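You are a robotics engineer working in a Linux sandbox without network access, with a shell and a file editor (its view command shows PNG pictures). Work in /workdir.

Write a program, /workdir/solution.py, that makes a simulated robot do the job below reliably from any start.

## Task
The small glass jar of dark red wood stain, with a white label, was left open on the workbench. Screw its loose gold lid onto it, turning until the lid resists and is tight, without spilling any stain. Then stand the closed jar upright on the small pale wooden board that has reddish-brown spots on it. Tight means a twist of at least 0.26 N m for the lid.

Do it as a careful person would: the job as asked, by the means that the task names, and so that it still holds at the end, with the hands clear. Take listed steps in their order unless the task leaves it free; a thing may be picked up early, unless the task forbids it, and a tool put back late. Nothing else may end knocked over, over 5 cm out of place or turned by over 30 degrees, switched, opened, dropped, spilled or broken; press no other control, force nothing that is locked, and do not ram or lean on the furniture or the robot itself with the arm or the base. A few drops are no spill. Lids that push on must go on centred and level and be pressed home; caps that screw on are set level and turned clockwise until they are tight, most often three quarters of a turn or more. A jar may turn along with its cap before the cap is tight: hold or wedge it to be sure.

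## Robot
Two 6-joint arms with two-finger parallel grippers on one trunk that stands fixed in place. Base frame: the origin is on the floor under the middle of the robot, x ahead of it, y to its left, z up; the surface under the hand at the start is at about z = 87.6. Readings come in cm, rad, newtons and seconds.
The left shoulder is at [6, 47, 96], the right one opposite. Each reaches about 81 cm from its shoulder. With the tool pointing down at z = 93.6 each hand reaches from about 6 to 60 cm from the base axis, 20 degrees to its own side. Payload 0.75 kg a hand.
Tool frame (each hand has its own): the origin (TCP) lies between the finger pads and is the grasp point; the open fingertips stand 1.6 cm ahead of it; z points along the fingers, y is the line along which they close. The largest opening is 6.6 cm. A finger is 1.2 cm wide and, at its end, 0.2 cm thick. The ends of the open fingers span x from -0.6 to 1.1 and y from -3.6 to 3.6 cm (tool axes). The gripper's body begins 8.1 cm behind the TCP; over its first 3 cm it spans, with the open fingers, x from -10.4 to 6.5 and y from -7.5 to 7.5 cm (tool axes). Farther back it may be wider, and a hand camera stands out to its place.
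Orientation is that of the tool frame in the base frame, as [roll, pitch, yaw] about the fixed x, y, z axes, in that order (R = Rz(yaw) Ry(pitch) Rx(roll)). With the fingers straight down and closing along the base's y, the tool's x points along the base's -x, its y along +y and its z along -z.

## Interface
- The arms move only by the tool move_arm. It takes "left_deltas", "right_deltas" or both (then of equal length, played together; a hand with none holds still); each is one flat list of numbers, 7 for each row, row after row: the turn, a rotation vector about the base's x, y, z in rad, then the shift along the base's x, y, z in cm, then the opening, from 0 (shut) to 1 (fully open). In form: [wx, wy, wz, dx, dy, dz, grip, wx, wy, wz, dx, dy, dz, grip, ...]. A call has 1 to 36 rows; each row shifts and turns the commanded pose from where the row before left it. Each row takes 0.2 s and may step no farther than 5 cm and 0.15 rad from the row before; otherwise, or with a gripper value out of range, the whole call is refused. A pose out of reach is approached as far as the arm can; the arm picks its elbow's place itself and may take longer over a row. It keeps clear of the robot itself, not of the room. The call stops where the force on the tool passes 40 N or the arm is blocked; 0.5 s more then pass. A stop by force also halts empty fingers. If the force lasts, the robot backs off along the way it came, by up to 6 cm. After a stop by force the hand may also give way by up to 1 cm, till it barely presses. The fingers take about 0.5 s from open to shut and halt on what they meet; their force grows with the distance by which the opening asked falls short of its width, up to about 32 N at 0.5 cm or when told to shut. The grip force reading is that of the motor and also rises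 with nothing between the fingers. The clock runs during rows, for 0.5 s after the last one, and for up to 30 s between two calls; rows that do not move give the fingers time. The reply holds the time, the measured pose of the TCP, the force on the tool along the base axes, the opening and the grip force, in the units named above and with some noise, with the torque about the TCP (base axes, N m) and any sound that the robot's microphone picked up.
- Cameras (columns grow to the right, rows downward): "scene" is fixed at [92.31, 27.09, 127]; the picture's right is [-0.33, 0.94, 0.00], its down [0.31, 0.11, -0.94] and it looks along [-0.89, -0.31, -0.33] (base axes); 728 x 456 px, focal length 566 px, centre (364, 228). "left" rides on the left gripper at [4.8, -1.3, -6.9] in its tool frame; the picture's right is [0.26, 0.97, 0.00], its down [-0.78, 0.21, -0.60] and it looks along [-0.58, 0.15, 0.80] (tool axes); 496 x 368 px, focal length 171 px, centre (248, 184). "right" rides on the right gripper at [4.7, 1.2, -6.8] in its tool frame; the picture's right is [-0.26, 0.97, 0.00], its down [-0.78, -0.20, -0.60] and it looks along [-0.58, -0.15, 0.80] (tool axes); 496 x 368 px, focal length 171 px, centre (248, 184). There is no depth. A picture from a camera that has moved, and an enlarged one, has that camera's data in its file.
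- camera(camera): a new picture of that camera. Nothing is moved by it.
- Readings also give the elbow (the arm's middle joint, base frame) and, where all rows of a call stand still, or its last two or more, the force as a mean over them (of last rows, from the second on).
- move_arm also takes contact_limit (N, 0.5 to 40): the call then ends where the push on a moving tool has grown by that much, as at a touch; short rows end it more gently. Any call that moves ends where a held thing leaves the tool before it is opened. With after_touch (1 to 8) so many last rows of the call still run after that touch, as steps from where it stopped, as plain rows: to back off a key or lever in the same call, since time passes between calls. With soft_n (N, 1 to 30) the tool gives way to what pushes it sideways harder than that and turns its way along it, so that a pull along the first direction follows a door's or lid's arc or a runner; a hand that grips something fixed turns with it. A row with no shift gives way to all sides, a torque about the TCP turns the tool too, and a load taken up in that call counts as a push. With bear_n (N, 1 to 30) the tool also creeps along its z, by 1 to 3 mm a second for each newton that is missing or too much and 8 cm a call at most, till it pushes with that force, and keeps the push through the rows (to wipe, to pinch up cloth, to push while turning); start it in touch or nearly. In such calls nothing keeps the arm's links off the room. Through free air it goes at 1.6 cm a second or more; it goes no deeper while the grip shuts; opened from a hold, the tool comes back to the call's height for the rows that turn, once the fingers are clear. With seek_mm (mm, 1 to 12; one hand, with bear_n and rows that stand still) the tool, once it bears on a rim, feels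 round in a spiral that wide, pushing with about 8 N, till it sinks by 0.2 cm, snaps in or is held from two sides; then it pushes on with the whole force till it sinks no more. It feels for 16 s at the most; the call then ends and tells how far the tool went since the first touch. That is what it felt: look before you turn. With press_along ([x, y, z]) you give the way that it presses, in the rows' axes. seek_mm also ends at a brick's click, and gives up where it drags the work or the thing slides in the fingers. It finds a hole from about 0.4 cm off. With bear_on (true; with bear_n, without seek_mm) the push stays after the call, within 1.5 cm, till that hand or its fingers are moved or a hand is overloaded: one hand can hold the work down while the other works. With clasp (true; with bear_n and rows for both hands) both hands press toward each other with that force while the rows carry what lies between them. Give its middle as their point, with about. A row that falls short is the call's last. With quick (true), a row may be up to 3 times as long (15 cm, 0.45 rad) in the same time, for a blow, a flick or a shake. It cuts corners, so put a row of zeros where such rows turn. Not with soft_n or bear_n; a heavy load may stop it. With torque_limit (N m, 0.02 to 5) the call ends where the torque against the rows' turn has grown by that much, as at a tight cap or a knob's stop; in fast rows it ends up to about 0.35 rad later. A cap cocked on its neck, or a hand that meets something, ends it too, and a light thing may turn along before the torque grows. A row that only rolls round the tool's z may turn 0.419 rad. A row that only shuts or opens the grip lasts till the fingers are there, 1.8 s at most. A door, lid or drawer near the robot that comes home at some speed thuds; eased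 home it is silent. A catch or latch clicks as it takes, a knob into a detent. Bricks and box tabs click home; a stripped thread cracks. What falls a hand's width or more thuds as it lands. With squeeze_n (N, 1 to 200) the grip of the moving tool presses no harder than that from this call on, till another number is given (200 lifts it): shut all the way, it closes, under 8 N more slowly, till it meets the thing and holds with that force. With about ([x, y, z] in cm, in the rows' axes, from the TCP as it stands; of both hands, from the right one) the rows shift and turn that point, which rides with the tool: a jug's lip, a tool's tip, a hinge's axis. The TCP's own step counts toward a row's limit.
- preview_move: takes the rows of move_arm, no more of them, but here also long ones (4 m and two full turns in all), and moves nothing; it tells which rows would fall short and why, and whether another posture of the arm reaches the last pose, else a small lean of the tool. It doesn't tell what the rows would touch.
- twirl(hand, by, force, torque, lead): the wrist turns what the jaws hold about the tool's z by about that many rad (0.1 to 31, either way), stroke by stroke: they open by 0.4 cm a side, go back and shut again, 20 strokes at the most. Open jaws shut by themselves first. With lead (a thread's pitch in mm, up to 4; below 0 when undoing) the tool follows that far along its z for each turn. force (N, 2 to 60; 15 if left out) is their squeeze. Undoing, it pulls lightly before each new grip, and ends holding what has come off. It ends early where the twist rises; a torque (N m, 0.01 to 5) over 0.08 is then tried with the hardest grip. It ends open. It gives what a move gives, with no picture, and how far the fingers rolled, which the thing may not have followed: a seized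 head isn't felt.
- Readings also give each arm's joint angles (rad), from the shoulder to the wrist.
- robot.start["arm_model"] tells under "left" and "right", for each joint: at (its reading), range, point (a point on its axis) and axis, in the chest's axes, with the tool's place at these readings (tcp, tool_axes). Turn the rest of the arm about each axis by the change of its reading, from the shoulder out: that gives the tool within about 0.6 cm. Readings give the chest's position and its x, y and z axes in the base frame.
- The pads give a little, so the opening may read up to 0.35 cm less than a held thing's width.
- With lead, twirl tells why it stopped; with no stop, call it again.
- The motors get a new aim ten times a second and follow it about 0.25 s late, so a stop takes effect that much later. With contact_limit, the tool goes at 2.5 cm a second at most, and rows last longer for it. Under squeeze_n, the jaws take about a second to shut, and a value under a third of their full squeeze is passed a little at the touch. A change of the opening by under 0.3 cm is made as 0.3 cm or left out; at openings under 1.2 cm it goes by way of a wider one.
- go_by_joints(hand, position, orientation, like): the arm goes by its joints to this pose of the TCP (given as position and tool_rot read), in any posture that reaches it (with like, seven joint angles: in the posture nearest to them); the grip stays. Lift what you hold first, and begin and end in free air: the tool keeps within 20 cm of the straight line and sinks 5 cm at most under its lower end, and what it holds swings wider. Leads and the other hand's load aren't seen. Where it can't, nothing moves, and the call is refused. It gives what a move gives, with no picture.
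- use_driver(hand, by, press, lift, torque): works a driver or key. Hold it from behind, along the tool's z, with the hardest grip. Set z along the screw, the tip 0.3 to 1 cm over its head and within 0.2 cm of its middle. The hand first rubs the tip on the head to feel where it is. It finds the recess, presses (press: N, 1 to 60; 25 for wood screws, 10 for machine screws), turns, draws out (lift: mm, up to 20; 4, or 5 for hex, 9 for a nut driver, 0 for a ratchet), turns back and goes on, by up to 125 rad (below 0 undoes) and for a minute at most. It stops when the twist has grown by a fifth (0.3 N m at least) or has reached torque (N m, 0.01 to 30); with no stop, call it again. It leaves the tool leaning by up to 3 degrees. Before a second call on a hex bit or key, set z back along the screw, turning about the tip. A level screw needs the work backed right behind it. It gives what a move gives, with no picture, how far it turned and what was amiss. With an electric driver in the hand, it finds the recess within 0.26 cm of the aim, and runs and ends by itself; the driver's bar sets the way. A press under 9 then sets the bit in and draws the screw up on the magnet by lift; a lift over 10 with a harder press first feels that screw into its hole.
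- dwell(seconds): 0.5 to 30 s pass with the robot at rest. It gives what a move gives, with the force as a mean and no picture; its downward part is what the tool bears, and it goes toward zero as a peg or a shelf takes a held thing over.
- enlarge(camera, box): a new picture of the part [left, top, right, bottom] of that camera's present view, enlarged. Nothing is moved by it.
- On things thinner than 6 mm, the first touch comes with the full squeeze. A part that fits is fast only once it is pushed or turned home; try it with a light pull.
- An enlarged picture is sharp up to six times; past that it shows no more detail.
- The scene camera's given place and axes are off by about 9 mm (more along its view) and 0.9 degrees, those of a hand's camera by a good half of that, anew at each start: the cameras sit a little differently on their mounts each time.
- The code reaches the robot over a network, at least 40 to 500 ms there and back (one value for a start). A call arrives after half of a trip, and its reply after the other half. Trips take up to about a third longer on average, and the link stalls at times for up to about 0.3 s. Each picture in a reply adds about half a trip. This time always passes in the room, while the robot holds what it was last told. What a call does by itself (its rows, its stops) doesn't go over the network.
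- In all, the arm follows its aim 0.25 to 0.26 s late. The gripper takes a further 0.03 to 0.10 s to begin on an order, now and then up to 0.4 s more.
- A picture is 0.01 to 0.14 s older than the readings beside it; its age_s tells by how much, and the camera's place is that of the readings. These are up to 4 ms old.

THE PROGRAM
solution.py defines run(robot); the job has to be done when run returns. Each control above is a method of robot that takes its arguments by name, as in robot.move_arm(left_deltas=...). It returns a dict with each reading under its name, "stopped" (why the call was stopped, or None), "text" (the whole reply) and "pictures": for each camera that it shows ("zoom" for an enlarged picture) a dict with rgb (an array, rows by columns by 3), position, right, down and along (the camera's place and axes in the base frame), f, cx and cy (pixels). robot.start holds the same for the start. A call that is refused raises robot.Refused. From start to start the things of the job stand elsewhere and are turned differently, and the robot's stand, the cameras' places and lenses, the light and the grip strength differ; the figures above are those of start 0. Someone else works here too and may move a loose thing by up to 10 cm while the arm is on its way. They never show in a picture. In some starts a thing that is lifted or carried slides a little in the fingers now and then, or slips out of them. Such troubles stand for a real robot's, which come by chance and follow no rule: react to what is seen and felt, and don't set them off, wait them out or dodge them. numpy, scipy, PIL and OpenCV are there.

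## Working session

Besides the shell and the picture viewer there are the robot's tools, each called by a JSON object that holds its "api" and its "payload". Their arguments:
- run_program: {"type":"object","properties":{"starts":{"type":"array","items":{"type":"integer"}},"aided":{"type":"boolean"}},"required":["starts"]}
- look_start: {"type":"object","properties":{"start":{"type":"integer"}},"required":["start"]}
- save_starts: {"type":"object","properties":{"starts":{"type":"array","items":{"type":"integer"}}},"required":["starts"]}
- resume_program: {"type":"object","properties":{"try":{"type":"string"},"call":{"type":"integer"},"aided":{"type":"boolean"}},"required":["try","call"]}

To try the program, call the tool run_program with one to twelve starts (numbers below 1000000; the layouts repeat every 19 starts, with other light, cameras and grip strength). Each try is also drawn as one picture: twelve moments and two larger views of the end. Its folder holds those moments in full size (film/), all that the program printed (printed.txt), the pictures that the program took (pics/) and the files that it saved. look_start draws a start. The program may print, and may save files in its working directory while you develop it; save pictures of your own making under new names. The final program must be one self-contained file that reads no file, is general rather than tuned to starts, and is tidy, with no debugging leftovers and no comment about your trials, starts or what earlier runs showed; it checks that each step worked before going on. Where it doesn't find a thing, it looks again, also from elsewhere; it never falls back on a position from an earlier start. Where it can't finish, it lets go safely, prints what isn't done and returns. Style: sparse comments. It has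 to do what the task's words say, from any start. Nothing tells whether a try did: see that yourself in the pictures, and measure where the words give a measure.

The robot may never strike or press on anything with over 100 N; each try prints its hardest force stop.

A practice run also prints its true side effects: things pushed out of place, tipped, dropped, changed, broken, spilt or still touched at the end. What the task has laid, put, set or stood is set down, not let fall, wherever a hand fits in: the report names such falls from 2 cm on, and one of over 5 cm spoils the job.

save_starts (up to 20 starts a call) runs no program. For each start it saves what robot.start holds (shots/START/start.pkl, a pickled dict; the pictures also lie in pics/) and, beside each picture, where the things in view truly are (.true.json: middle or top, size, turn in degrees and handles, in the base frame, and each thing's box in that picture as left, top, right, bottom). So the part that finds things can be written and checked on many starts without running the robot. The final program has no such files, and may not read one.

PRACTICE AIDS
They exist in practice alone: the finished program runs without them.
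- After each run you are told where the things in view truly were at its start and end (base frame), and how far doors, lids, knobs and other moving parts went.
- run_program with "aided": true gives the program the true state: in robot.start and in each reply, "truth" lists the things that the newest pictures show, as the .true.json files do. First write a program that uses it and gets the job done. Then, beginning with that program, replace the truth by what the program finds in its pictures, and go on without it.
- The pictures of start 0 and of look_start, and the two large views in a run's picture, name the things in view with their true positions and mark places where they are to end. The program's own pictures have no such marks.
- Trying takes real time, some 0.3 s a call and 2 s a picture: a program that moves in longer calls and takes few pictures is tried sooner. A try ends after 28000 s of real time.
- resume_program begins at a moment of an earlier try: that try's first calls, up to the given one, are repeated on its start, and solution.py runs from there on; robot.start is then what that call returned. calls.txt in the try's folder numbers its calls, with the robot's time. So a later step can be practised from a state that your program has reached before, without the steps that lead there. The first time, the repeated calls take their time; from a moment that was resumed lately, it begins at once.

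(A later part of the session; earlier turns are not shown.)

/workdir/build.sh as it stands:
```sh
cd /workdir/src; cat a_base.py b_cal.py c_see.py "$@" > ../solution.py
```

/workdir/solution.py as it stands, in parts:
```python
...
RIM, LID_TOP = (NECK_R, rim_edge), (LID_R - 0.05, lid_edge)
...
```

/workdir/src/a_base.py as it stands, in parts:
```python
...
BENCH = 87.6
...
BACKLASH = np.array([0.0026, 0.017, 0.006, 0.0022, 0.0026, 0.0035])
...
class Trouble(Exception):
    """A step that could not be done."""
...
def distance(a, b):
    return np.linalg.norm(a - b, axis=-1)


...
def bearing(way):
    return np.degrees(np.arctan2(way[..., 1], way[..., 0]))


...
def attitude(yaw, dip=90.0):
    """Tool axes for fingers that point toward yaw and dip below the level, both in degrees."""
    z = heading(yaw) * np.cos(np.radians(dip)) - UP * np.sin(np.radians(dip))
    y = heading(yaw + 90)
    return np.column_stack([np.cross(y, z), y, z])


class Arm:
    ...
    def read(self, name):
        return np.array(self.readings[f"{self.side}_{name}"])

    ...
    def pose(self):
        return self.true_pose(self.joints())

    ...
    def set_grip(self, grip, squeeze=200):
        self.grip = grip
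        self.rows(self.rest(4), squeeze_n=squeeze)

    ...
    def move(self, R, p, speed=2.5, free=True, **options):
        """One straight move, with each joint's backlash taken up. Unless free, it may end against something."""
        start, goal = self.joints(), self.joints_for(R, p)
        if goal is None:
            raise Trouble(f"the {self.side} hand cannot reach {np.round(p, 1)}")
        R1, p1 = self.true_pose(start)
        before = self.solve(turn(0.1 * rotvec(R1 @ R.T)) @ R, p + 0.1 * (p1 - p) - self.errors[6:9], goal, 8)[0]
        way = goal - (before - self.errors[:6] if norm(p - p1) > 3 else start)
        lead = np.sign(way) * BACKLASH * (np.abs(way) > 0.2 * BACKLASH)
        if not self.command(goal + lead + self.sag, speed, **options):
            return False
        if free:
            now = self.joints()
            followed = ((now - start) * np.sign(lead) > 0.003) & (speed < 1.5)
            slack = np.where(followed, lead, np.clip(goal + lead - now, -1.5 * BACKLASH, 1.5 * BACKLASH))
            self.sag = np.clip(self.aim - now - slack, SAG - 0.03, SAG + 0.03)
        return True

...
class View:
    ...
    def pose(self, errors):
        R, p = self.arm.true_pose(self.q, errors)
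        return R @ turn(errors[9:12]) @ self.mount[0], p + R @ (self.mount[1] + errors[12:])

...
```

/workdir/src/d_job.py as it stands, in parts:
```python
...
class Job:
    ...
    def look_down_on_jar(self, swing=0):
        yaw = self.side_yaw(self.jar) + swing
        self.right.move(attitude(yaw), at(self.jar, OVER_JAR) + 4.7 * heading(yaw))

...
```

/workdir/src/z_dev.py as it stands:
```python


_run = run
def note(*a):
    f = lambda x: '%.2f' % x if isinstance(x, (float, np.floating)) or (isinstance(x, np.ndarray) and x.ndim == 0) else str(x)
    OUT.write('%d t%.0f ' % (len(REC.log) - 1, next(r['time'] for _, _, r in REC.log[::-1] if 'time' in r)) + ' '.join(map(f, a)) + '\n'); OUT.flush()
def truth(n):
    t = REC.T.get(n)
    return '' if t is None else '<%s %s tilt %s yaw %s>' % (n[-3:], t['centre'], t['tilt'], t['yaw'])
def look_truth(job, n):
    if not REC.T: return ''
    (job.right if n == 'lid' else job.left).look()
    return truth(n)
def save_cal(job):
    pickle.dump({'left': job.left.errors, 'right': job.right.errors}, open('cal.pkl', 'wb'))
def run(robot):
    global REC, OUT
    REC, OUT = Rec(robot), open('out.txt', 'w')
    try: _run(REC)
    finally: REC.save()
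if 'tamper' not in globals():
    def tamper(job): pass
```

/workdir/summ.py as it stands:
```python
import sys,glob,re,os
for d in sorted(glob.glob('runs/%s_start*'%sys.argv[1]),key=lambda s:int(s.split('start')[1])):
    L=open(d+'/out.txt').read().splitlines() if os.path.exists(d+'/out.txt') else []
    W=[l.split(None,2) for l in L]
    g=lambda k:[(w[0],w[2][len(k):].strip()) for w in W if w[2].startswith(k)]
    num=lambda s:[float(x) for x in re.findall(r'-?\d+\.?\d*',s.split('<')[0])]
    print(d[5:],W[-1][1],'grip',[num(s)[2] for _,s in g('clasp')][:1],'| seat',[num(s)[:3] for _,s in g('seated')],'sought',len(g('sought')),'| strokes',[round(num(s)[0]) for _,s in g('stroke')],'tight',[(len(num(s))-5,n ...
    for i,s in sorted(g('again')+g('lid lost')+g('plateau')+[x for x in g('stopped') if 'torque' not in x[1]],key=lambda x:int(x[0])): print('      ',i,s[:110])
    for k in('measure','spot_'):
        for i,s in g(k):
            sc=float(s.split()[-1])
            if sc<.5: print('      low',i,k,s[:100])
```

```bash
cd /workdir && python3 summ.py 016; grep -v "   go" runs/016_start16/out.txt | cut -c1-230; grep -h "tight\|lowered" runs/016_start{1,7,15}/out.txt | cut -c1-230
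```

```text
016_start1 t288 grip [33.5] | seat [[0.0, -0.05, 0.01]] sought 0 | strokes [90, 89, 78] tight [(4, [0.45, 0.47])] | final ['[ 0.07 -0.12] -3.40'] 
016_start7 t279 grip [32.9] | seat [[-0.04, 0.05, 0.21]] sought 0 | strokes [90, 90, 77] tight [(3, [0.45, 0.44])] | final ['[-0.08  0.08] -3.48'] 
016_start15 t289 grip [29.3] | seat [[0.01, 0.04, 0.03]] sought 0 | strokes [89, 89, 78] tight [(3, [0.46, 0.44])] | final ['[-0.25  0.01] -3.49'] 
016_start16 t260 grip [28.6] | seat [[0.01, 0.0, 0.01]] sought 0 | strokes [89, 89, 89, 6] tight [(3, [0.44, 0.45])] | final ['[0.06 0.15] -3.40'] 
22 t29 spot_jar [39.8 -2.4] 0.53
22 t29 spot_lid [ 33.8 -15. ] 0.82
22 t29 spot_board [42.6 22.4] 30 0.86
24 t59 measure left rim [40.04 -2.43  8.8 ] [ 0.24 -0.03  0.  ] 0.93
26 t61 measure left rim [40.46 -2.51  8.8 ] [ 0.42 -0.08  0.  ] 0.62
30 t67 clasp 5.14 5.88 28.60 <jar [40.1, -2.5, 92.0] tilt 0 yaw 41.0>
32 t70 spot_board [42.6 22.4] 30 0.99
38 t80 carry [40.08 -2.33] 1.30 5.19 5.88 <jar [40.1, -2.2, 93.2] tilt 1 yaw 42.0>
42 t84 carry [33.4 -5.4] 1.30 5.09 5.82 <jar [33.2, -5.4, 93.7] tilt 1 yaw 37.0>
44 t88 lowered 0.30 [-0.13 -0.09  0.12] <jar [33.1, -5.5, 92.1] tilt 2 yaw 37.0>
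49 t95 clasp 5.25 5.85 29.10 <jar [33.2, -5.5, 92.0] tilt 0 yaw 37.0>
51 t97 lowered 0.30 [ 0.06 -0.01  0.01] <jar [33.3, -5.6, 92.0] tilt 0 yaw 37.0>
53 t100 measure right lid [ 33.84 -14.98   1.5 ] [0.04 0.02 0.  ] 1.00
55 t102 measure right lid [ 33.82 -15.     1.5 ] [-0.02 -0.03  0.  ] 1.00
59 t108 picked 4.92 29.30
62 t113 measure right rim [33.2  -5.77  8.81] [ 0.02 -0.18  0.01] 1.00
64 t115 measure right lid [33.26 -5.63 12.24] [-0.02 -0.01  0.06] 0.88
69 t122 seated [0.01 0.   0.01] [0.36 0.18] <lid [33.3, -5.8, 96.3] tilt 0 yaw 9.0> <jar [33.3, -5.8, 92.0] tilt 0 yaw 37.0>
75 t134 stroke 89.44 0.10 [ 0.11 -0.18] <lid [33.2, -6.0, 96.2] tilt 0 yaw -81.0> <jar [33.2, -6.0, 92.0] tilt 0 yaw 37.0>
86 t152 stroke 89.37 0.07 [-0.02 -0.38] <lid [33.0, -6.1, 96.1] tilt 0 yaw -170.0> <jar [33.0, -6.1, 92.0] tilt 0 yaw 37.0>
97 t172 stroke 89.16 0.28 [-0.19 -0.69] <lid [33.2, -6.0, 96.0] tilt 1 yaw 102.0> <jar [33.2, -6.0, 92.0] tilt 1 yaw 37.0>
107 t188 stopped right stopped in row 3 (right hand): the torque grew by the amount asked; the commanded pose is now the measured one
108 t188 stroke 5.70 -0.36 [0.39 0.1 ] <lid [33.2, -6.0, 96.0] tilt 0 yaw 96.0> <jar [33.2, -6.0, 92.0] tilt 0 yaw 37.0>
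109 t188 measure right lid [33.07 -5.92  9.16] [-0.13 -0.16 -0.29] 0.83
122 t203 tight 0.50 [0.   0.37 0.44 0.45] [12.3 19.5  4.4] <lid [33.2, -6.0, 96.0] tilt 0 yaw 92.0> <jar [33.2, -6.0, 92.0] tilt 0 yaw 37.0>
127 t211 spot_board [42.6 22.4] 30 0.98
132 t222 clasp 5.01 5.82 28.70 <jar [33.2, -5.9, 92.0] tilt 0 yaw 37.0>
137 t225 carry [33.13 -5.96] 1.30 4.96 5.82 <jar [33.3, -5.8, 93.4] tilt 0 yaw 37.0>
140 t228 carry [35.05 -0.22] 1.30 4.96 5.82 <jar [35.1, -0.2, 93.6] tilt 1 yaw 42.0>
143 t230 carry [36.97  5.53] 1.30 4.96 5.82 <jar [37.0, 5.5, 93.4] tilt 1 yaw 47.0>
146 t233 carry [38.89 11.27] 1.30 4.96 5.82 <jar [38.9, 11.4, 93.5] tilt 0 yaw 53.0>
149 t235 carry [38.89 11.27] 3.50 4.96 5.82 <jar [39.0, 11.2, 95.5] tilt 0 yaw 53.0>
152 t238 carry [42.6 22.4] 3.50 4.96 5.82 <jar [42.6, 22.5, 95.8] tilt 1 yaw 67.0>
154 t240 spot_board [42.8 22.4] 30 0.78
157 t248 lowered 0.80 [ 0.2  -0.11  0.09] <jar [42.8, 22.3, 94.0] tilt 1 yaw 66.0>
162 t256 measure left lid [42.86 22.35 11.15] [0.1 0.  0. ] 0.95
165 t260 spot_board [42.8 22.2] 30 0.76
165 t260 final [0.06 0.15] -3.40
45 t107 lowered 0.30 [ 0.01 -0.19  0.02] <jar [33.2, -5.6, 92.0] tilt 1 yaw -36.0>
52 t119 lowered 0.30 [-0.02  0.03 -0.01] <jar [33.3, -5.7, 92.0] tilt 0 yaw -36.0>
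100 t217 tight 0.50 [0.   0.34 0.39 0.45 0.47] [11.7 16.5  6.4] <lid [33.4, -5.8, 96.0] tilt 0 yaw 80.0> <jar [33.4, -5.8, 92.0] tilt 0 yaw -36.0>
131 t273 lowered 0.30 [ 0.06 -0.02  0.06] <jar [35.5, 16.7, 94.0] tilt 1 yaw -20.0>
45 t99 lowered 0.30 [-0.02 -0.04 -0.09] <jar [35.8, -7.3, 92.0] tilt 1 yaw -36.0>
52 t109 lowered 0.30 [ 0.08  0.04 -0.  ] <jar [35.9, -7.4, 92.0] tilt 0 yaw -36.0>
109 t212 tight 0.50 [0.   0.3  0.45 0.44] [2.3 3.6 4.4] <lid [35.8, -7.4, 96.0] tilt 0 yaw 115.0> <jar [35.8, -7.4, 92.0] tilt 0 yaw -38.0>
144 t266 lowered 0.30 [-0.04  0.04  0.02] <jar [42.1, 22.0, 94.0] tilt 1 yaw -11.0>
45 t107 lowered 0.30 [-0.02 -0.12  0.1 ] <jar [32.7, -5.3, 92.0] tilt 1 yaw -17.0>
52 t118 lowered 0.30 [0.01 0.05 0.01] <jar [32.8, -5.3, 92.0] tilt 0 yaw -17.0>
101 t211 tight 0.50 [0.   0.35 0.46 0.44] [ 2.9  2.8 -3. ] <lid [32.8, -5.6, 96.0] tilt 1 yaw 87.0> <jar [32.8, -5.6, 92.0] tilt 1 yaw -17.0>
140 t273 lowered 0.30 [-0.06  0.02  0.04] <jar [48.1, 21.7, 94.1] tilt 0 yaw 15.0>
```

```bash
cd /workdir && sed -n '/^69 /,/^122 /p' runs/016_start16/out.txt | cut -c1-130; sed -n '/seated/,/tight/p' runs/016_start1/out.txt | cut -c1-130
```

```text
69 t122 seated [0.01 0.   0.01] [0.36 0.18] <lid [33.3, -5.8, 96.3] tilt 0 yaw 9.0> <jar [33.3, -5.8, 92.0] tilt 0 yaw 37.0>
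71 t126    go right [-0.05  0.05  0.15] [ 0.13 -0.14 -0.09]
75 t134 stroke 89.44 0.10 [ 0.11 -0.18] <lid [33.2, -6.0, 96.2] tilt 0 yaw -81.0> <jar [33.2, -6.0, 92.0] tilt 0 yaw 37.0>
77 t139    go right [-0.02  0.02  0.27] [ 0.41 -0.32  0.25]
78 t140    go right [ 0.05 -0.04  0.29] [ 0.3  -0.4  -0.15]
79 t141    go right [-0.05  0.04  0.27] [ 0.44 -0.14  0.26]
80 t142    go right [0.   0.01 0.27] [ 0.38 -0.21 -0.09]
81 t143    go right [ 0.06 -0.01  0.28] [ 0.3  -0.34  0.14]
82 t144    go right [-0.05 -0.14  0.11] [ 0.01 -0.1  -0.27]
86 t152 stroke 89.37 0.07 [-0.02 -0.38] <lid [33.0, -6.1, 96.1] tilt 0 yaw -170.0> <jar [33.0, -6.1, 92.0] tilt 0 yaw 37.0>
88 t157    go right [-0.07 -0.06  0.48] [ 0.27 -0.23  0.14]
89 t158    go right [-0.04 -0.05  0.43] [ 0.27 -0.23  0.14]
90 t159    go right [-0.01 -0.04  0.44] [ 0.28 -0.23  0.14]
91 t160    go right [0.01 0.04 0.35] [ 0.46 -0.31  0.14]
92 t162    go right [0.01 0.03 0.31] [ 0.46 -0.31  0.14]
93 t163    go right [-0.04 -0.06  0.29] [ 0.25 -0.11  0.14]
97 t172 stroke 89.16 0.28 [-0.19 -0.69] <lid [33.2, -6.0, 96.0] tilt 1 yaw 102.0> <jar [33.2, -6.0, 92.0] tilt 1 yaw 37.0>
99 t177    go right [0.01 0.07 0.55] [ 0.53 -0.41 -0.09]
100 t178    go right [-0.1  -0.07  0.33] [ 0.14 -0.13  0.02]
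101 t180    go right [-0.09 -0.08  0.32] [ 0.14 -0.13  0.13]
102 t181    go right [ 0.01 -0.1   0.38] [ 0.25 -0.11 -0.09]
103 t182    go right [-0.01 -0.06  0.39] [ 0.15 -0.25 -0.09]
104 t183    go right [0.02 0.04 0.36] [ 0.32 -0.45  0.25]
107 t188 stopped right stopped in row 3 (right hand): the torque grew by the amount asked; the commanded pose is now the measured 
108 t188 stroke 5.70 -0.36 [0.39 0.1 ] <lid [33.2, -6.0, 96.0] tilt 0 yaw 96.0> <jar [33.2, -6.0, 92.0] tilt 0 yaw 37.0>
109 t188 measure right lid [33.07 -5.92  9.16] [-0.13 -0.16 -0.29] 0.83
111 t191    go right [-0.01  0.19  0.69] [0.97 0.03 1.54]
112 t192    go right [0.02 0.16 0.7 ] [ 0.96 -0.1   0.27]
113 t193    go right [0.1  0.   0.58] [ 0.48 -0.42 -0.09]
114 t194    go right [ 0.09 -0.04  0.45] [ 0.35 -0.33 -0.15]
115 t196    go right [ 0.07 -0.05  0.44] [ 0.35 -0.33 -0.15]
116 t197    go right [ 0.07 -0.05  0.44] [ 0.35 -0.33 -0.15]
122 t203 tight 0.50 [0.   0.37 0.44 0.45] [12.3 19.5  4.4] <lid [33.2, -6.0, 96.0] tilt 0 yaw 92.0> <jar [33.2, -6.0, 92.0] tilt 0
70 t152 seated [ 0.   -0.05  0.01] [0.12 0.18] <lid [33.3, -5.8, 96.3] tilt 1 yaw -18.0> <jar [33.3, -5.8, 92.0] tilt 0 yaw -36.0>
72 t156    go right [-0.06  0.02 -0.11] [-0.03 -0.22  0.14]
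76 t165 stroke 89.56 0.10 [0.18 0.14] <lid [33.3, -5.8, 96.2] tilt 0 yaw -107.0> <jar [33.3, -5.8, 92.0] tilt 0 yaw -36.0>
78 t172    go right [0.08 0.08 0.09] [ 0.16 -0.06 -0.41]
82 t182 stroke 89.37 0.13 [-0.05  0.09] <lid [33.5, -5.8, 96.1] tilt 0 yaw 164.0> <jar [33.4, -5.8, 92.0] tilt 0 yaw -36.0>
84 t188    go right [ 0.07 -0.03  0.08] [ 0.   -0.1  -0.08]
87 t197 stopped right stopped in row 16 (right hand): the torque grew by the amount asked; the commanded pose is now the measured 
88 t197 stroke 78.06 -0.40 [-0.01  0.2 ] <lid [33.4, -5.8, 96.0] tilt 0 yaw 86.0> <jar [33.4, -5.8, 92.0] tilt 0 yaw -36.0>
89 t197 measure right lid [33.48 -5.65  9.15] [ 0.   -0.04 -0.3 ] 0.95
91 t204    go right [-0.12  0.13  0.82] [0.83 0.99 1.66]
92 t206    go right [ 0.27 -0.04  0.36] [ 0.46 -0.19  0.33]
93 t207    go right [0.02 0.02 0.09] [ 0.21 -0.18  0.31]
100 t217 tight 0.50 [0.   0.34 0.39 0.45 0.47] [11.7 16.5  6.4] <lid [33.4, -5.8, 96.0] tilt 0 yaw 80.0> <jar [33.4, -5.8, 92.0] t
```

```bash
cd /workdir && python3 - <<'E'
s=open('/workdir/src/a_base.py').read()
old=s[s.index("            followed = "):s.index("            self.sag = np.clip")]
s=s.replace(old,'''            slack = np.clip(goal + lead - now, -1.5 * BACKLASH, 1.5 * BACKLASH)
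            if speed < 1.5:
                slack = np.where((now - start) * np.sign(lead) > 0.003, lead, np.clip(slack, -BACKLASH, BACKLASH))
''')
open('/workdir/src/a_base.py','w').write(s)
E
cat > src/e_tamper.py <<'E'
def tamper(job):
    x = REC.T['stain jar']['centre'][0]
    once = set()
    def first(k):
        if k in once: return False
        once.add(k); return True
    if x == 33.8:   # 3: as if everything had been moved
        job.jar = job.jar + [6, 6]; job.lid = job.lid + [-5, -7]; job.board = (job.board[0] + [-6, -6], job.board[1])
    if x == 42.0:   # 2: nothing found at first
        job.jar = job.lid = job.board = None
    if x == 47.3:   # 9: lean pick, then a lid that is set off centre, then undone
        la = job.lid_attitude
        job.lid_attitude = lambda xy: attitude(bearing(xy - job.right.shoulder[:2]), 70) if first('lean') else la(xy)
        lh = job.lid_height
        job.lid_height = lambda: 9.7 if first('high') else lh()
    if x == 26.5:   # 12: lid off centre by 0.4, then by 1.2; 
        global measure
        m = measure
        def measure(arm, shape, guess, reach=1.0, free=2, least=0.5):
            top = m(arm, shape, guess, reach, free, least)
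            if shape is RIM and free == 3 and top is not None:
                return top + ([0, 1.2, 0] if first('far') else [0.3, -0.25, 0])
            return top
    if x == 43.2:   # 18: the lid is let go just over the neck; later a trouble
        cl = job.check_lid_held
        def check():
            p = job.right.pose()[1]
            if distance(p[:2], job.jar) < 1 and p[2] < BENCH + 11.6 and first('drop'):
                job.right.set_grip(1)
            cl()
        job.check_lid_held = check
    if x == 34.1:   # 6: a trouble with both hands full
        def set_lid():
            job.look_down_on_jar(); raise Trouble("test")
        job.set_lid = set_lid
E
sh build.sh d_job.py dev_rec.py e_tamper.py z_dev.py; python3 -c "import ast;ast.parse(open('solution.py').read())"
```

```text
(no output)
```

{"api": "run_program", "payload": {"starts": [3,2,9,12,18,6], "aided": true}}

```text
start 3: the program ran to its end; ended at 319 s after 186 calls; force stops 0; side effects: none; picture: runs/017_start3/film.png
truly, at the start (base frame, cm): stain jar middle [33.8, -3.8, 92.0], turned 124.0 degrees; maple blank middle [34.9, 23.5, 88.6], turned 152.0 degrees; lid middle [34.0, -15.0, 88.3], turned -90.0 degrees; felt rubbing block middle [52.0, -21.0, 89.1], turned -10.0 degrees; guitar neck middle [58.0, 19.3, 89.1], turned 90.0 degrees
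truly, at the end (base frame, cm): stain jar middle [34.7, 23.3, 94.0], turned 150.0 degrees; maple blank middle [34.9, 23.5, 88.6], turned 152.0 degrees; lid middle [34.7, 23.3, 98.0], turned 126.0 degrees; felt rubbing block middle [52.0, -21.0, 89.1], turned -10.0 degrees; sixth tuning key middle [52.7, 39.8, 88.6], turned to -0.0 degrees (shut 0.0, open 360.0); fifth tuning key middle [52.7, 43.4, 88.6], turned to -0.0 degrees (shut 0.0, open 360.0); fourth tuning key middle [52.7, 47.0, 88.6], turned to -0.0 degrees (shut 0.0, open 360.0); truss rod wrench middle [61.3, -39.6, 88.5], turned 177.0 degrees; guitar neck middle [58.0, 19.3, 89.1], turned 90.0 degrees
truly, parts that move: capo jaw turns from 10 (shut) to -8 (open) degrees: -0 at the start, -0 to -0 on the way, -0 at the end; sixth tuning key turns from 0 (shut) to 360 (open) degrees: -0 at the start, -0 to -0 on the way, -0 at the end; first tuning key turns from 0 (shut) to 360 (open) degrees: 0 at the start, 0 to 0 on the way, 0 at the end; fifth tuning key turns from 0 (shut) to 360 (open) degrees: -0 at the start, -0 to -0 on the way, -0 at the end; fourth tuning key turns from 0 (shut) to 360 (open) degrees: -0 at the start, -0 to -0 on the way, -0 at the end; second tuning key turns from 0 (shut) to 360 (open) degrees: 0 at the start, 0 to 0 on the way, 0 at the end; third tuning key turns from 0 (shut) to 360 (open) degrees: 0 at the start, 0 to 0 on the way, 0 at the end

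start 2: the program ran to its end; ended at 300 s after 173 calls; force stops 0; side effects: none; picture: runs/017_start2/film.png
truly, at the start (base frame, cm): stain jar middle [42.0, 3.4, 92.0], turned -127.0 degrees; maple blank middle [27.4, 6.0, 88.6], turned -89.0 degrees; lid middle [34.0, -15.0, 88.3], turned -90.0 degrees; felt rubbing block middle [52.0, -21.0, 89.1], turned -10.0 degrees; guitar neck middle [58.0, 19.3, 89.1], turned 90.0 degrees
truly, at the end (base frame, cm): stain jar middle [27.5, 5.8, 94.0], turned -139.0 degrees; maple blank middle [27.4, 6.0, 88.6], turned -89.0 degrees; lid middle [27.5, 5.8, 98.0], turned 2.0 degrees; felt rubbing block middle [52.0, -21.0, 89.1], turned -10.0 degrees; sixth tuning key middle [52.7, 39.8, 88.6], turned to -0.0 degrees (shut 0.0, open 360.0); fifth tuning key middle [52.7, 43.4, 88.6], turned to -0.0 degrees (shut 0.0, open 360.0); truss rod wrench middle [61.3, -39.6, 88.5], turned 177.0 degrees; fourth tuning key middle [52.7, 47.0, 88.6], turned to -0.0 degrees (shut 0.0, open 360.0); guitar neck middle [58.0, 19.3, 89.1], turned 90.0 degrees
truly, parts that move: sixth tuning key turns from 0 (shut) to 360 (open) degrees: -0 at the start, -0 to -0 on the way, -0 at the end; fifth tuning key turns from 0 (shut) to 360 (open) degrees: -0 at the start, -0 to -0 on the way, -0 at the end; capo jaw turns from 10 (shut) to -8 (open) degrees: -0 at the start, -0 to -0 on the way, -0 at the end; glue pot switch turns from -14 (shut) to 14 (open) degrees: -14 at the start, -14 to -14 on the way, -14 at the end; heat dial turns from -120 (shut) to 120 (open) degrees: -120 at the start, -120 to -120 on the way, -120 at the end; fourth tuning key turns from 0 (shut) to 360 (open) degrees: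 -0 at the start, -0 to -0 on the way, -0 at the end

start 9: the program ran to its end; ended at 373 s after 218 calls; force stops 0; side effects: none; picture: runs/017_start9/film.png
truly, at the start (base frame, cm): stain jar middle [47.3, 1.0, 92.0], turned -160.0 degrees; maple blank middle [38.3, 14.2, 88.6], turned -80.0 degrees; lid middle [44.0, -15.0, 88.3], turned -90.0 degrees; felt rubbing block middle [62.0, -21.0, 89.1], turned -10.0 degrees
truly, at the end (base frame, cm): stain jar middle [38.3, 14.3, 94.0], turned -151.0 degrees; maple blank middle [38.3, 14.2, 88.6], turned -80.0 degrees; lid middle [38.3, 14.3, 98.0], turned 104.0 degrees; felt rubbing block middle [62.0, -21.0, 89.1], turned -10.0 degrees
truly, parts that move: sixth tuning key turns from 0 (shut) to 360 (open) degrees: -0 at the start, -0 to -0 on the way, -0 at the end; fifth tuning key turns from 0 (shut) to 360 (open) degrees: -0 at the start, -0 to -0 on the way, -0 at the end; fourth tuning key turns from 0 (shut) to 360 (open) degrees: -0 at the start, -0 to -0 on the way, -0 at the end; capo jaw turns from 10 (shut) to -8 (open) degrees: -0 at the start, -0 to -0 on the way, -0 at the end; first tuning key turns from 0 (shut) to 360 (open) degrees: 0 at the start, 0 to 0 on the way, 0 at the end

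start 12: the program ran to its end; ended at 344 s after 202 calls; force stops 0; side effects: none; picture: runs/017_start12/film.png
truly, at the start (base frame, cm): stain jar middle [26.5, 1.4, 92.0], turned 155.0 degrees; maple blank middle [37.3, 26.4, 88.6], turned -10.0 degrees; lid middle [34.0, -15.0, 88.3], turned -90.0 degrees; guitar neck middle [58.0, 19.3, 89.1], turned 90.0 degrees; felt rubbing block middle [52.0, -21.0, 89.1], turned -10.0 degrees
truly, at the end (base frame, cm): stain jar middle [37.0, 26.1, 94.0], turned -176.0 degrees; maple blank middle [37.3, 26.4, 88.6], turned -10.0 degrees; lid middle [37.0, 26.1, 98.0], turned 108.0 degrees; felt rubbing block middle [52.0, -21.0, 89.1], turned -10.0 degrees; sixth tuning key middle [52.7, 39.8, 88.6], turned to -0.0 degrees (shut 0.0, open 360.0); fifth tuning key middle [52.7, 43.4, 88.6], turned to -0.0 degrees (shut 0.0, open 360.0); fourth tuning key middle [52.7, 47.0, 88.6], turned to -0.0 degrees (shut 0.0, open 360.0); guitar neck middle [58.0, 19.3, 89.1], turned 90.0 degrees; truss rod wrench middle [61.3, -39.6, 88.5], turned 177.0 degrees
truly, parts that move: first tuning key turns from 0 (shut) to 360 (open) degrees: 0 at the start, 0 to 0 on the way, 0 at the end; capo jaw turns from 10 (shut) to -8 (open) degrees: -0 at the start, -0 to -0 on the way, -0 at the end; sixth tuning key turns from 0 (shut) to 360 (open) degrees: -0 at the start, -0 to -0 on the way, -0 at the end; fifth tuning key turns from 0 (shut) to 360 (open) degrees: -0 at the start, -0 to -0 on the way, -0 at the end; fourth tuning key turns from 0 (shut) to 360 (open) degrees: -0 at the start, -0 to -0 on the way, -0 at the end; second tuning key turns from 0 (shut) to 360 (open) degrees: 0 at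 the start, 0 to 0 on the way, 0 at the end; third tuning key turns from 0 (shut) to 360 (open) degrees: 0 at the start, 0 to 0 on the way, 0 at the end

start 18: the program ran to its end; ended at 234 s after 157 calls; force stops 0; side effects: none; picture: runs/017_start18/film.png
truly, at the start (base frame, cm): stain jar middle [43.2, 9.0, 92.0], turned 134.0 degrees; maple blank middle [35.5, 20.5, 88.6], turned 93.0 degrees; lid middle [34.0, -10.0, 88.3], turned -90.0 degrees; felt rubbing block middle [52.0, -16.0, 89.1], turned -10.0 degrees; guitar neck middle [58.0, 24.3, 89.1], turned 90.0 degrees
truly, at the end (base frame, cm): stain jar middle [35.3, 20.3, 94.0], turned 137.0 degrees; maple blank middle [35.5, 20.5, 88.6], turned 93.0 degrees; lid middle [35.3, 20.3, 98.0], turned 90.0 degrees; felt rubbing block middle [52.0, -16.0, 89.1], turned -10.0 degrees; truss rod wrench middle [61.3, -34.6, 88.5], turned 177.0 degrees; sixth tuning key middle [52.7, 44.8, 88.6], turned to -0.0 degrees (shut 0.0, open 360.0); guitar neck middle [58.0, 24.3, 89.1], turned 90.0 degrees; fifth tuning key middle [52.7, 48.4, 88.6], turned to -0.0 degrees (shut 0.0, open 360.0); capo jaw middle [62.5, -38.7, 88.5], turned to -0.0 degrees (shut 10.0, open -8.0); capo middle [62.4, -39.3, 88.5], turned -90.0 degrees
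truly, parts that move: capo jaw turns from 10 (shut) to -8 (open) degrees: -0 at the start, -0 to -0 on the way, -0 at the end; heat dial turns from -120 (shut) to 120 (open) degrees: -120 at the start, -120 to -120 on the way, -120 at the end; glue pot switch turns from -14 (shut) to 14 (open) degrees: -14 at the start, -14 to -14 on the way, -14 at the end; sixth tuning key turns from 0 (shut) to 360 (open) degrees: -0 at the start, -0 to -0 on the way, -0 at the end; fifth tuning key turns from 0 (shut) to 360 (open) degrees: -0 at the start, -0 to -0 on the way, -0 at the end; first tuning key turns from 0 (shut) to 360 (open) degrees: 0 at the start, 0 to 0 on the way, 0 at the end; fourth tuning key turns from 0 (shut) to 360 (open) degrees: -0 at the start, -0 to -0 on the way, -0 at the end; second tuning key turns from 0 (shut) to 360 (open) degrees: 0 at the start, 0 to 0 on the way, 0 at the end

start 6: the program ran to its end; ended at 133 s after 64 calls; force stops 0; side effects: none; picture: runs/017_start6/film.png
truly, at the start (base frame, cm): stain jar middle [34.1, -5.2, 92.0], turned 165.0 degrees; maple blank middle [45.4, 25.4, 88.6], turned 28.0 degrees; lid middle [34.0, -15.0, 88.3], turned -90.0 degrees; felt rubbing block middle [52.0, -21.0, 89.1], turned -10.0 degrees; guitar neck middle [58.0, 19.3, 89.1], turned 90.0 degrees; sixth tuning key middle [52.7, 39.8, 88.6], turned to -0.0 degrees (shut 0.0, open 360.0)
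truly, at the end (base frame, cm): stain jar middle [34.3, -5.6, 92.0], turned 165.0 degrees; maple blank middle [45.4, 25.4, 88.6], turned 28.0 degrees; lid middle [33.9, -14.9, 88.3], turned -90.0 degrees; felt rubbing block middle [52.0, -21.0, 89.1], turned -10.0 degrees; sixth tuning key middle [52.7, 39.8, 88.6], turned to -0.0 degrees (shut 0.0, open 360.0); fifth tuning key middle [52.7, 43.4, 88.6], turned to -0.0 degrees (shut 0.0, open 360.0); fourth tuning key middle [52.7, 47.0, 88.6], turned to -0.0 degrees (shut 0.0, open 360.0); truss rod wrench middle [61.3, -39.6, 88.5], turned 177.0 degrees; guitar neck middle [58.0, 19.3, 89.1], turned 90.0 degrees
truly, parts that move: sixth tuning key turns from 0 (shut) to 360 (open) degrees: -0 at the start, -0 to -0 on the way, -0 at the end; fifth tuning key turns from 0 (shut) to 360 (open) degrees: -0 at the start, -0 to -0 on the way, -0 at the end; fourth tuning key turns from 0 (shut) to 360 (open) degrees: -0 at the start, -0 to -0 on the way, -0 at the end; capo jaw turns from 10 (shut) to -8 (open) degrees: -0 at the start, -0 to -0 on the way, -0 at the end; first tuning key turns from 0 (shut) to 360 (open) degrees: 0 at the start, 0 to 0 on the way, 0 at the end; second tuning key turns from 0 (shut) to 360 (open) degrees: 0 at the start, 0 to 0 on the way, 0 at the end
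Not done: closing the jar and standing it on the board (test).
```

```bash
cd /workdir && python3 summ.py 017; sed -n '/picked/,/tight/p' runs/017_start12/out.txt | grep -v "   go" | cut -c1-200; echo; sed -n '/picked/,/tight/p' runs/017_start18/out.txt | grep -v "   go" | cut -c1-200; echo; sed -n '/picked/,/tight/p' runs/017_start9/out.txt | grep -v "   go" | cut -c1-200
```

```text
017_start2 t291 grip [20.8] | seat [[0.0, 0.0, 0.02]] sought 0 | strokes [89, 90, 90, 43] tight [(4, [0.41, 0.49])] | final ['[ 0.38 -0.22] -3.28'] 
      low 34 measure left rim [66.81 15.68 10.8 ] [ 0.61 -6.52  0.  ] 0.00
      low 38 measure left rim [66.34 21.51 10.8 ] [0.34 0.71 0.  ] 0.01
      low 23 spot_ board [39.   4.6] 160 0.35
      low 32 spot_ jar [54.4 -8.6] 0.17
      low 36 spot_ jar [40.6  5.8] 0.29
017_start3 t310 grip [29.9] | seat [[0.05, -0.02, -0.17]] sought 0 | strokes [89, 89, 88] tight [(5, [0.43, 0.48])] | final ['[-0.17  0.04] -3.33'] 
       130 left stopped in row 5 (left hand): the held thing left the tool; the commanded pose is now the measured one
       137 the jar slipped in the hand
      low 24 measure left rim [39.4  2.2  8.8] [0. 0. 0.] 0.00
      low 57 measure right lid [ 28.6 -21.8   1.5] [0. 0. 0.] 0.00
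      low 141 spot_ lid [33.  -2.4] 0.43
017_start6 t122 grip [33.0] | seat [] sought 0 | strokes [] tight [] | final [] Not done: closing the jar and standing it on the board (test).
017_start9 t365 grip [33.2] | seat [[-0.02, 0.07, 0.1], [-0.04, 0.06, 0.01]] sought 0 | strokes [89, 89, 77, 90, 90, 79] tight [(4, [0.46, 0.52])] | final ['[0.03 0.2 ] -3.31'] 
       67 the lid lay too far off to be gripped from above
       132 the lid does not take the thread
017_start12 t335 grip [32.9] | seat [[0.01, 0.29, 0.83], [0.03, 0.09, 0.68]] sought 2 | strokes [90, 89, 88] tight [(4, [0.41, 0.47])] | final ['[-0.21 -0.05] -3.31'] 
       39 left stopped in row 4 (left hand): the held thing left the tool; the commanded pose is now the measured one
       46 the jar slipped in the hand
       91 the lid does not go onto the neck
       114 right stopped in row 3 (right hand): it sank and bears again, or is held from two sides; the commanded pose is
017_start18 t226 grip [32.9] | seat [] sought 0 | strokes [89, 89, 74] tight [(5, [0.42, 0.48])] | final ['[-0.2  -0.14] -3.38'] 
       76 6.57 <lid [27.4, -2.6, 96.3] tilt 0 yaw -33.0>
       80 the lid is not in the hand
      low 22 spot_ jar [43.2  9. ] 0.45
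72 t135 picked 4.88 33.40
75 t139 measure right rim [25.95 -1.76  8.75] [-0.09 -0.25 -0.05] 0.98
77 t142 measure right lid [25.93 -0.51 12.84] [-0.   -0.02  0.06] 0.88
82 t149 seated [0.01 0.29 0.83] [0.52 1.73] <lid [26.1, 0.3, 97.2] tilt 2 yaw -19.0> <jar [26.0, -1.2, 92.0] tilt 0 yaw 145.0>
84 t166 sought [ 0.19 -0.45  0.81] [0.67 2.61] <lid [26.2, -0.4, 97.2] tilt 2 yaw -18.0> <jar [26.0, -1.3, 92.0] tilt 0 yaw 145.0>
91 t180 again the lid does not go onto the neck
93 t182 measure right lid [ 34.09 -15.44   1.5 ] [0.06 0.1  0.  ] 1.00
95 t184 measure right lid [ 34.13 -15.46   1.5 ] [ 0.04 -0.02  0.  ] 1.00
98 t189 picked 4.86 33.00
101 t193 measure right rim [25.92 -1.91  8.77] [-0.03 -1.35 -0.03] 0.98
108 t201 measure right lid [26.2  -2.09 11.96] [ 0.02 -0.01  0.25] 0.86
113 t208 seated [0.03 0.09 0.68] [0.51 0.68] <lid [26.3, -1.5, 97.1] tilt 2 yaw -17.0> <jar [26.0, -1.3, 92.0] tilt 0 yaw 145.0>
114 t216 stopped right stopped in row 3 (right hand): it sank and bears again, or is held from two sides; the commanded pose is now t
115 t216 sought [-0.07  0.35  0.16] [1.43 1.93] <lid [26.2, -1.2, 96.7] tilt 12 yaw -18.0> <jar [26.0, -1.3, 92.0] tilt 0 yaw 145.0>
128 t235 stroke 89.50 0.09 [0.16 0.4 ] <lid [26.3, -1.1, 96.2] tilt 0 yaw -107.0> <jar [26.2, -1.1, 92.0] tilt 0 yaw 145.0>
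134 t247 stroke 89.16 0.13 [-0.08  0.44] <lid [26.1, -1.3, 96.2] tilt 1 yaw 164.0> <jar [26.1, -1.3, 92.0] tilt 1 yaw 145.0>
141 t262 stopped right stopped in row 18 (right hand): the torque grew by the amount asked; the commanded pose is now the measured on
142 t262 stroke 88.42 0.02 [0.02 0.79] <lid [26.3, -1.1, 96.0] tilt 0 yaw 75.0> <jar [26.3, -1.1, 92.0] tilt 0 yaw 145.0>
143 t262 measure right lid [26.19 -1.73  9.12] [-0.04  0.43 -0.33] 0.93
157 t281 tight 0.50 [0.   0.38 0.43 0.41 0.47] [ 6.3 15.8 10. ] <lid [26.0, -1.4, 96.0] tilt 1 yaw 69.0> <jar [25.9, -1.3, 92.0] tilt 1 yaw 145.0>

66 t108 picked 4.95 33.30
69 t112 measure right rim [27.5  -2.61  8.85] [-0.1  -0.06  0.05] 0.97
71 t114 measure right lid [27.32 -2.5  12.99] [ 0.07 -0.03  0.24] 0.88
76 t120 lid lost 6.57 <lid [27.4, -2.6, 96.3] tilt 0 yaw -33.0>
80 t124 measure right lid [27.64 -2.71  9.39] [ 0.14 -0.1  -0.06] 0.99
80 t124 again the lid is not in the hand
88 t137 stroke 89.38 0.10 [-0.24 -0.28] <lid [27.3, -2.7, 96.2] tilt 0 yaw -123.0> <jar [27.3, -2.7, 92.0] tilt 0 yaw 112.0>
94 t149 stroke 89.09 0.09 [-0.27 -0.41] <lid [27.4, -2.7, 96.1] tilt 0 yaw 146.0> <jar [27.4, -2.7, 92.0] tilt 0 yaw 112.0>
99 t161 stopped right stopped in row 15 (right hand): the torque grew by the amount asked; the commanded pose is now the measured on
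100 t161 stroke 74.16 -0.25 [-0.07 -0.37] <lid [27.4, -2.7, 96.0] tilt 0 yaw 72.0> <jar [27.4, -2.7, 92.0] tilt 0 yaw 112.0>
101 t161 measure right lid [27.55 -2.67  9.18] [ 0.05 -0.07 -0.27] 0.94
113 t175 tight 0.50 [0.   0.33 0.37 0.42 0.42 0.48] [-0.9 -4.6  0.1] <lid [27.4, -2.7, 96.0] tilt 0 yaw 65.0> <jar [27.4, -2.7, 92.0] tilt 0 yaw 112.0>

61 t112 picked 4.91 33.00
67 t120 again the lid lay too far off to be gripped from above
69 t124 measure right lid [ 43.81 -15.89   1.5 ] [ 0.01 -0.09  0.  ] 1.00
71 t126 measure right lid [ 43.87 -15.87   1.5 ] [0.06 0.01 0.  ] 1.00
74 t131 picked 4.95 33.10
77 t134 measure right rim [36.6  -7.73  8.9 ] [-0.02  0.09  0.1 ] 0.73
80 t138 measure right lid [36.45 -7.72 12.51] [-0.1  -0.03  0.19] 0.90
85 t145 seated [-0.02  0.07  0.1 ] [-0.1   0.23] <lid [36.5, -7.0, 96.4] tilt 1 yaw -37.0> <jar [36.5, -7.0, 92.0] tilt 0 yaw -167.0>
91 t156 stroke 89.29 0.07 [-0.28  0.13] <lid [36.4, -7.1, 96.2] tilt 0 yaw -126.0> <jar [36.4, -7.1, 92.0] tilt 0 yaw -167.0>
97 t169 stroke 89.35 0.11 [ 0.06 -0.01] <lid [36.5, -7.1, 96.1] tilt 0 yaw 145.0> <jar [36.5, -7.1, 92.0] tilt 0 yaw -167.0>
103 t182 stopped right stopped in row 16 (right hand): the torque grew by the amount asked; the commanded pose is now the measured on
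104 t182 stroke 77.25 -0.38 [-0.01  0.3 ] <lid [36.5, -7.1, 96.0] tilt 0 yaw 68.0> <jar [36.5, -7.1, 92.0] tilt 0 yaw -167.0>
132 t238 again the lid does not take the thread
134 t239 measure right lid [ 43.9  -16.09   1.5 ] [ 0.03 -0.21  0.  ] 1.00
136 t242 measure right lid [ 43.99 -16.07   1.5 ] [0.09 0.02 0.  ] 1.00
139 t246 picked 4.86 33.20
142 t250 measure right rim [36.6  -7.86  8.97] [-0.   -0.13  0.17] 0.78
144 t253 measure right lid [36.71 -7.9  12.79] [-0.1  -0.06  0.1 ] 0.89
149 t259 seated [-0.04  0.06  0.01] [-0.07  0.12] <lid [36.4, -7.2, 96.3] tilt 0 yaw -12.0> <jar [36.4, -7.2, 92.0] tilt 0 yaw -167.0>
157 t273 stroke 89.94 0.09 [ 1.32 -0.12] <lid [36.3, -7.2, 96.2] tilt 1 yaw -101.0> <jar [36.4, -7.2, 92.0] tilt 1 yaw -167.0>
163 t288 stroke 89.76 0.07 [1.19 0.  ] <lid [36.4, -7.2, 96.1] tilt 1 yaw 171.0> <jar [36.4, -7.2, 92.0] tilt 1 yaw -167.0>
168 t301 stopped right stopped in row 16 (right hand): the torque grew by the amount asked; the commanded pose is now the measured on
169 t301 stroke 79.11 -0.33 [1.29 0.36] <lid [36.4, -7.2, 96.0] tilt 1 yaw 93.0> <jar [36.5, -7.1, 92.0] tilt 1 yaw -167.0>
170 t301 measure right lid [36.53 -7.83  9.19] [-0.07  0.02 -0.26] 0.80
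179 t314 tight 0.50 [0.   0.35 0.39 0.46 0.52] [5.5 5.4 4.9] <lid [36.4, -7.2, 96.0] tilt 1 yaw 87.0> <jar [36.5, -7.2, 92.0] tilt 1 yaw -167.0>
```

```bash
cd /workdir && sed -n '/^84 /,/^157 /p' runs/017_start12/out.txt | cut -c1-110; echo; sed -n '/^132 /,/^179 /p' runs/017_start9/out.txt | cut -c1-110;  echo; grep -v "   go" runs/017_start2/out.txt | head -22 | cut -c1-140; echo; sed -n '/^3[0-9] /p;/^4[0-9] /p' runs/017_start12/out.txt | cut -c1-160
```

```text
84 t166 sought [ 0.19 -0.45  0.81] [0.67 2.61] <lid [26.2, -0.4, 97.2] tilt 2 yaw -18.0> <jar [26.0, -1.3, 92.
87 t173    go right [ 0.11 -0.29 -0.62] [-0.39  0.56 -0.19]
88 t175    go right [-0.16 -0.14 -0.63] [-0.46  0.72 -0.19]
91 t180 again the lid does not go onto the neck
93 t182 measure right lid [ 34.09 -15.44   1.5 ] [0.06 0.1  0.  ] 1.00
94 t184    go right [ 0.21  0.26 -0.11] [0.04 0.03 0.07]
95 t184 measure right lid [ 34.13 -15.46   1.5 ] [ 0.04 -0.02  0.  ] 1.00
97 t187    go right [ 0.01  0.04 -0.22] [-0.3   0.19 -0.13]
98 t189 picked 4.86 33.00
101 t193 measure right rim [25.92 -1.91  8.77] [-0.03 -1.35 -0.03] 0.98
102 t196    go right [-0.08  0.06 -0.75] [-1.87 -0.22 -0.02]
103 t197    go right [-0.06  0.18 -1.02] [-1.43  0.04 -0.02]
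104 t198    go right [ 0.05  0.24 -0.99] [-0.62  0.78  0.1 ]
105 t199    go right [ 0.01  0.14 -0.99] [-1.04  0.17  0.21]
106 t200    go right [ 0.14  0.03 -0.94] [-1.08  0.75 -0.18]
107 t201    go right [-0.04  0.09 -0.89] [-1.16  0.33  0.21]
108 t201 measure right lid [26.2  -2.09 11.96] [ 0.02 -0.01  0.25] 0.86
113 t208 seated [0.03 0.09 0.68] [0.51 0.68] <lid [26.3, -1.5, 97.1] tilt 2 yaw -17.0> <jar [26.0, -1.3, 92.0]
114 t216 stopped right stopped in row 3 (right hand): it sank and bears again, or is held from two sides; the 
115 t216 sought [-0.07  0.35  0.16] [1.43 1.93] <lid [26.2, -1.2, 96.7] tilt 12 yaw -18.0> <jar [26.0, -1.3, 9
118 t221    go right [ 0.02 -0.01  0.29] [ 0.06  0.02 -0.01]
119 t222    go right [0.1  0.2  0.56] [ 0.26 -0.25  0.05]
120 t223    go right [0.17 0.38 0.22] [ 0.91 -0.49  0.04]
121 t224    go right [0.14 0.16 0.21] [ 0.47  0.05 -0.12]
122 t226    go right [0.07 0.19 0.21] [ 0.38 -0.29 -0.13]
123 t227    go right [0.14 0.17 0.18] [ 0.6  -0.17  0.39]
124 t228    go right [0.07 0.09 0.14] [ 0.3  -0.07 -0.13]
128 t235 stroke 89.50 0.09 [0.16 0.4 ] <lid [26.3, -1.1, 96.2] tilt 0 yaw -107.0> <jar [26.2, -1.1, 92.0] tilt
130 t240    go right [0.06 0.03 0.16] [-0.02 -0.43 -0.36]
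134 t247 stroke 89.16 0.13 [-0.08  0.44] <lid [26.1, -1.3, 96.2] tilt 1 yaw 164.0> <jar [26.1, -1.3, 92.0] til
136 t252    go right [0.09 0.03 0.17] [ 0.09 -0.26  0.04]
137 t254    go right [0.06 0.07 0.16] [ 0.2  -0.2   0.16]
138 t255    go right [0.05 0.07 0.16] [ 0.2  -0.2   0.15]
141 t262 stopped right stopped in row 18 (right hand): the torque grew by the amount asked; the commanded pose
142 t262 stroke 88.42 0.02 [0.02 0.79] <lid [26.3, -1.1, 96.0] tilt 0 yaw 75.0> <jar [26.3, -1.1, 92.0] tilt 0
143 t262 measure right lid [26.19 -1.73  9.12] [-0.04  0.43 -0.33] 0.93
145 t268    go right [-0.24 -0.13  0.27] [0.1  1.11 0.06]
146 t269    go right [-0.18 -0.09  0.1 ] [0.03 0.41 0.56]
147 t270    go right [0.05 0.03 0.43] [ 0.26 -0.25  0.04]
148 t271    go right [0.   0.07 0.44] [ 0.47 -0.06  0.04]
149 t272    go right [0.01 0.02 0.27] [ 0.36 -0.13  0.04]
150 t273    go right [-0.01 -0.04  0.21] [ 0.07  0.03 -0.13]
157 t281 tight 0.50 [0.   0.38 0.43 0.41 0.47] [ 6.3 15.8 10. ] <lid [26.0, -1.4, 96.0] tilt 1 yaw 69.0> <jar 

132 t238 again the lid does not take the thread
134 t239 measure right lid [ 43.9  -16.09   1.5 ] [ 0.03 -0.21  0.  ] 1.00
135 t242    go right [-0.15 -0.09  0.02] [-0.22  0.06  0.32]
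136 t242 measure right lid [ 43.99 -16.07   1.5 ] [0.09 0.02 0.  ] 1.00
138 t244    go right [-0.06 -0.07  0.07] [ 0.01 -0.19  0.1 ]
139 t246 picked 4.86 33.20
142 t250 measure right rim [36.6  -7.86  8.97] [-0.   -0.13  0.17] 0.78
143 t253    go right [0.22 0.02 0.09] [-0.41  1.   -0.08]
144 t253 measure right lid [36.71 -7.9  12.79] [-0.1  -0.06  0.1 ] 0.89
149 t259 seated [-0.04  0.06  0.01] [-0.07  0.12] <lid [36.4, -7.2, 96.3] tilt 0 yaw -12.0> <jar [36.4, -7.2, 
151 t263    go right [0.02 0.03 0.35] [ 0.31 -0.17  0.15]
152 t264    go right [-0.07 -0.07  0.29] [ 0.04 -0.06  0.22]
153 t265    go right [-0.07 -0.04 -0.06] [-0.2   0.17  0.23]
157 t273 stroke 89.94 0.09 [ 1.32 -0.12] <lid [36.3, -7.2, 96.2] tilt 1 yaw -101.0> <jar [36.4, -7.2, 92.0] ti
159 t279    go right [ 0.07 -0.07  0.05] [0.12 0.07 0.27]
163 t288 stroke 89.76 0.07 [1.19 0.  ] <lid [36.4, -7.2, 96.1] tilt 1 yaw 171.0> <jar [36.4, -7.2, 92.0] tilt 
165 t294    go right [-0.   -0.02  0.09] [0.03 0.33 0.68]
168 t301 stopped right stopped in row 16 (right hand): the torque grew by the amount asked; the commanded pose
169 t301 stroke 79.11 -0.33 [1.29 0.36] <lid [36.4, -7.2, 96.0] tilt 1 yaw 93.0> <jar [36.5, -7.1, 92.0] tilt 
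170 t301 measure right lid [36.53 -7.83  9.19] [-0.07  0.02 -0.26] 0.80
172 t307    go right [-0.01 -0.03  0.12] [-0.1   0.01  0.34]
179 t314 tight 0.50 [0.   0.35 0.39 0.46 0.52] [5.5 5.4 4.9] <lid [36.4, -7.2, 96.0] tilt 1 yaw 87.0> <jar [36

22 t30 spot_jar [41.8  3.6] 0.52
22 t30 spot_lid [ 34.  -14.6] 0.73
22 t30 spot_board [27.4  6.2] 0 0.80
23 t30 spot_board [39.   4.6] 160 0.35
25 t68 spot_board [27.6  6.2] 0 0.73
27 t74 spot_lid [ 34. -15.] 0.84
29 t77 measure right lid [ 34.15 -14.76   1.5 ] [0.15 0.24 0.  ] 1.00
32 t81 spot_jar [54.4 -8.6] 0.17
32 t81 spot_jar [66.2 22.2] 0.62
34 t86 measure left rim [66.81 15.68 10.8 ] [ 0.61 -6.52  0.  ] 0.00
36 t90 spot_jar [40.6  5.8] 0.29
36 t90 spot_jar [66.  20.8] 0.63
38 t95 measure left rim [66.34 21.51 10.8 ] [0.34 0.71 0.  ] 0.01
40 t98 spot_jar [42.   3.8] 0.83
42 t101 measure left rim [42.15  3.59  8.8 ] [ 0.15 -0.21  0.  ] 0.88
44 t103 measure left rim [42.16  3.56  8.8 ] [ 0.01 -0.03  0.  ] 0.75
50 t112 clasp 5.15 5.80 20.80 <jar [42.0, 3.5, 92.0] tilt 0 yaw -127.0>
52 t116 spot_board [27.4  6.2] 0 0.87
58 t127 carry [42.14  3.57] 1.30 5.15 5.80 <jar [42.1, 3.4, 93.4] tilt 1 yaw -127.0>
61 t130 carry [39.72  1.72] 1.30 5.15 5.80 <jar [39.7, 1.6, 93.4] tilt 0 yaw -130.0>
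64 t132 carry [39.72  1.72] 3.50 5.15 5.80 <jar [39.5, 1.5, 95.6] tilt 1 yaw -130.0>
67 t135 carry [26.2 -8.6] 3.50 5.15 5.80 <jar [26.1, -8.9, 95.8] tilt 1 yaw -147.0>

31 t70 clasp 5.33 5.79 32.90 <jar [26.4, 1.3, 92.0] tilt 1 yaw 155.0>
33 t74 spot_board [37.  25.6] 80 1.08
36 t83    go left [-0.04 -0.03 -0.55] [ 0.89  0.04 -0.26]
38 t83 carry [26.53  0.83] 1.30 5.33 5.79 <jar [26.4, 1.4, 92.8] tilt 2 yaw 155.0>
39 t86 stopped left stopped in row 4 (left hand): the held thing left the tool; the commanded pose is now the measured one
40 t86 carry [26.2 -1.4] 1.30 7.70 4.53 <jar [26.1, -0.8, 92.0] tilt 0 yaw 146.0>
43 t90 lowered 0.80 [ 0.02 -0.15  0.2 ] <jar [25.9, -0.9, 92.0] tilt 1 yaw 144.0>
46 t96 again the jar slipped in the hand
48 t97 measure left rim [25.97 -1.52  8.8 ] [-0.52  0.26  0.  ] 0.91
49 t99    go left [-0.1   0.02 -0.15] [ 0.14  0.28 -0.02]
```

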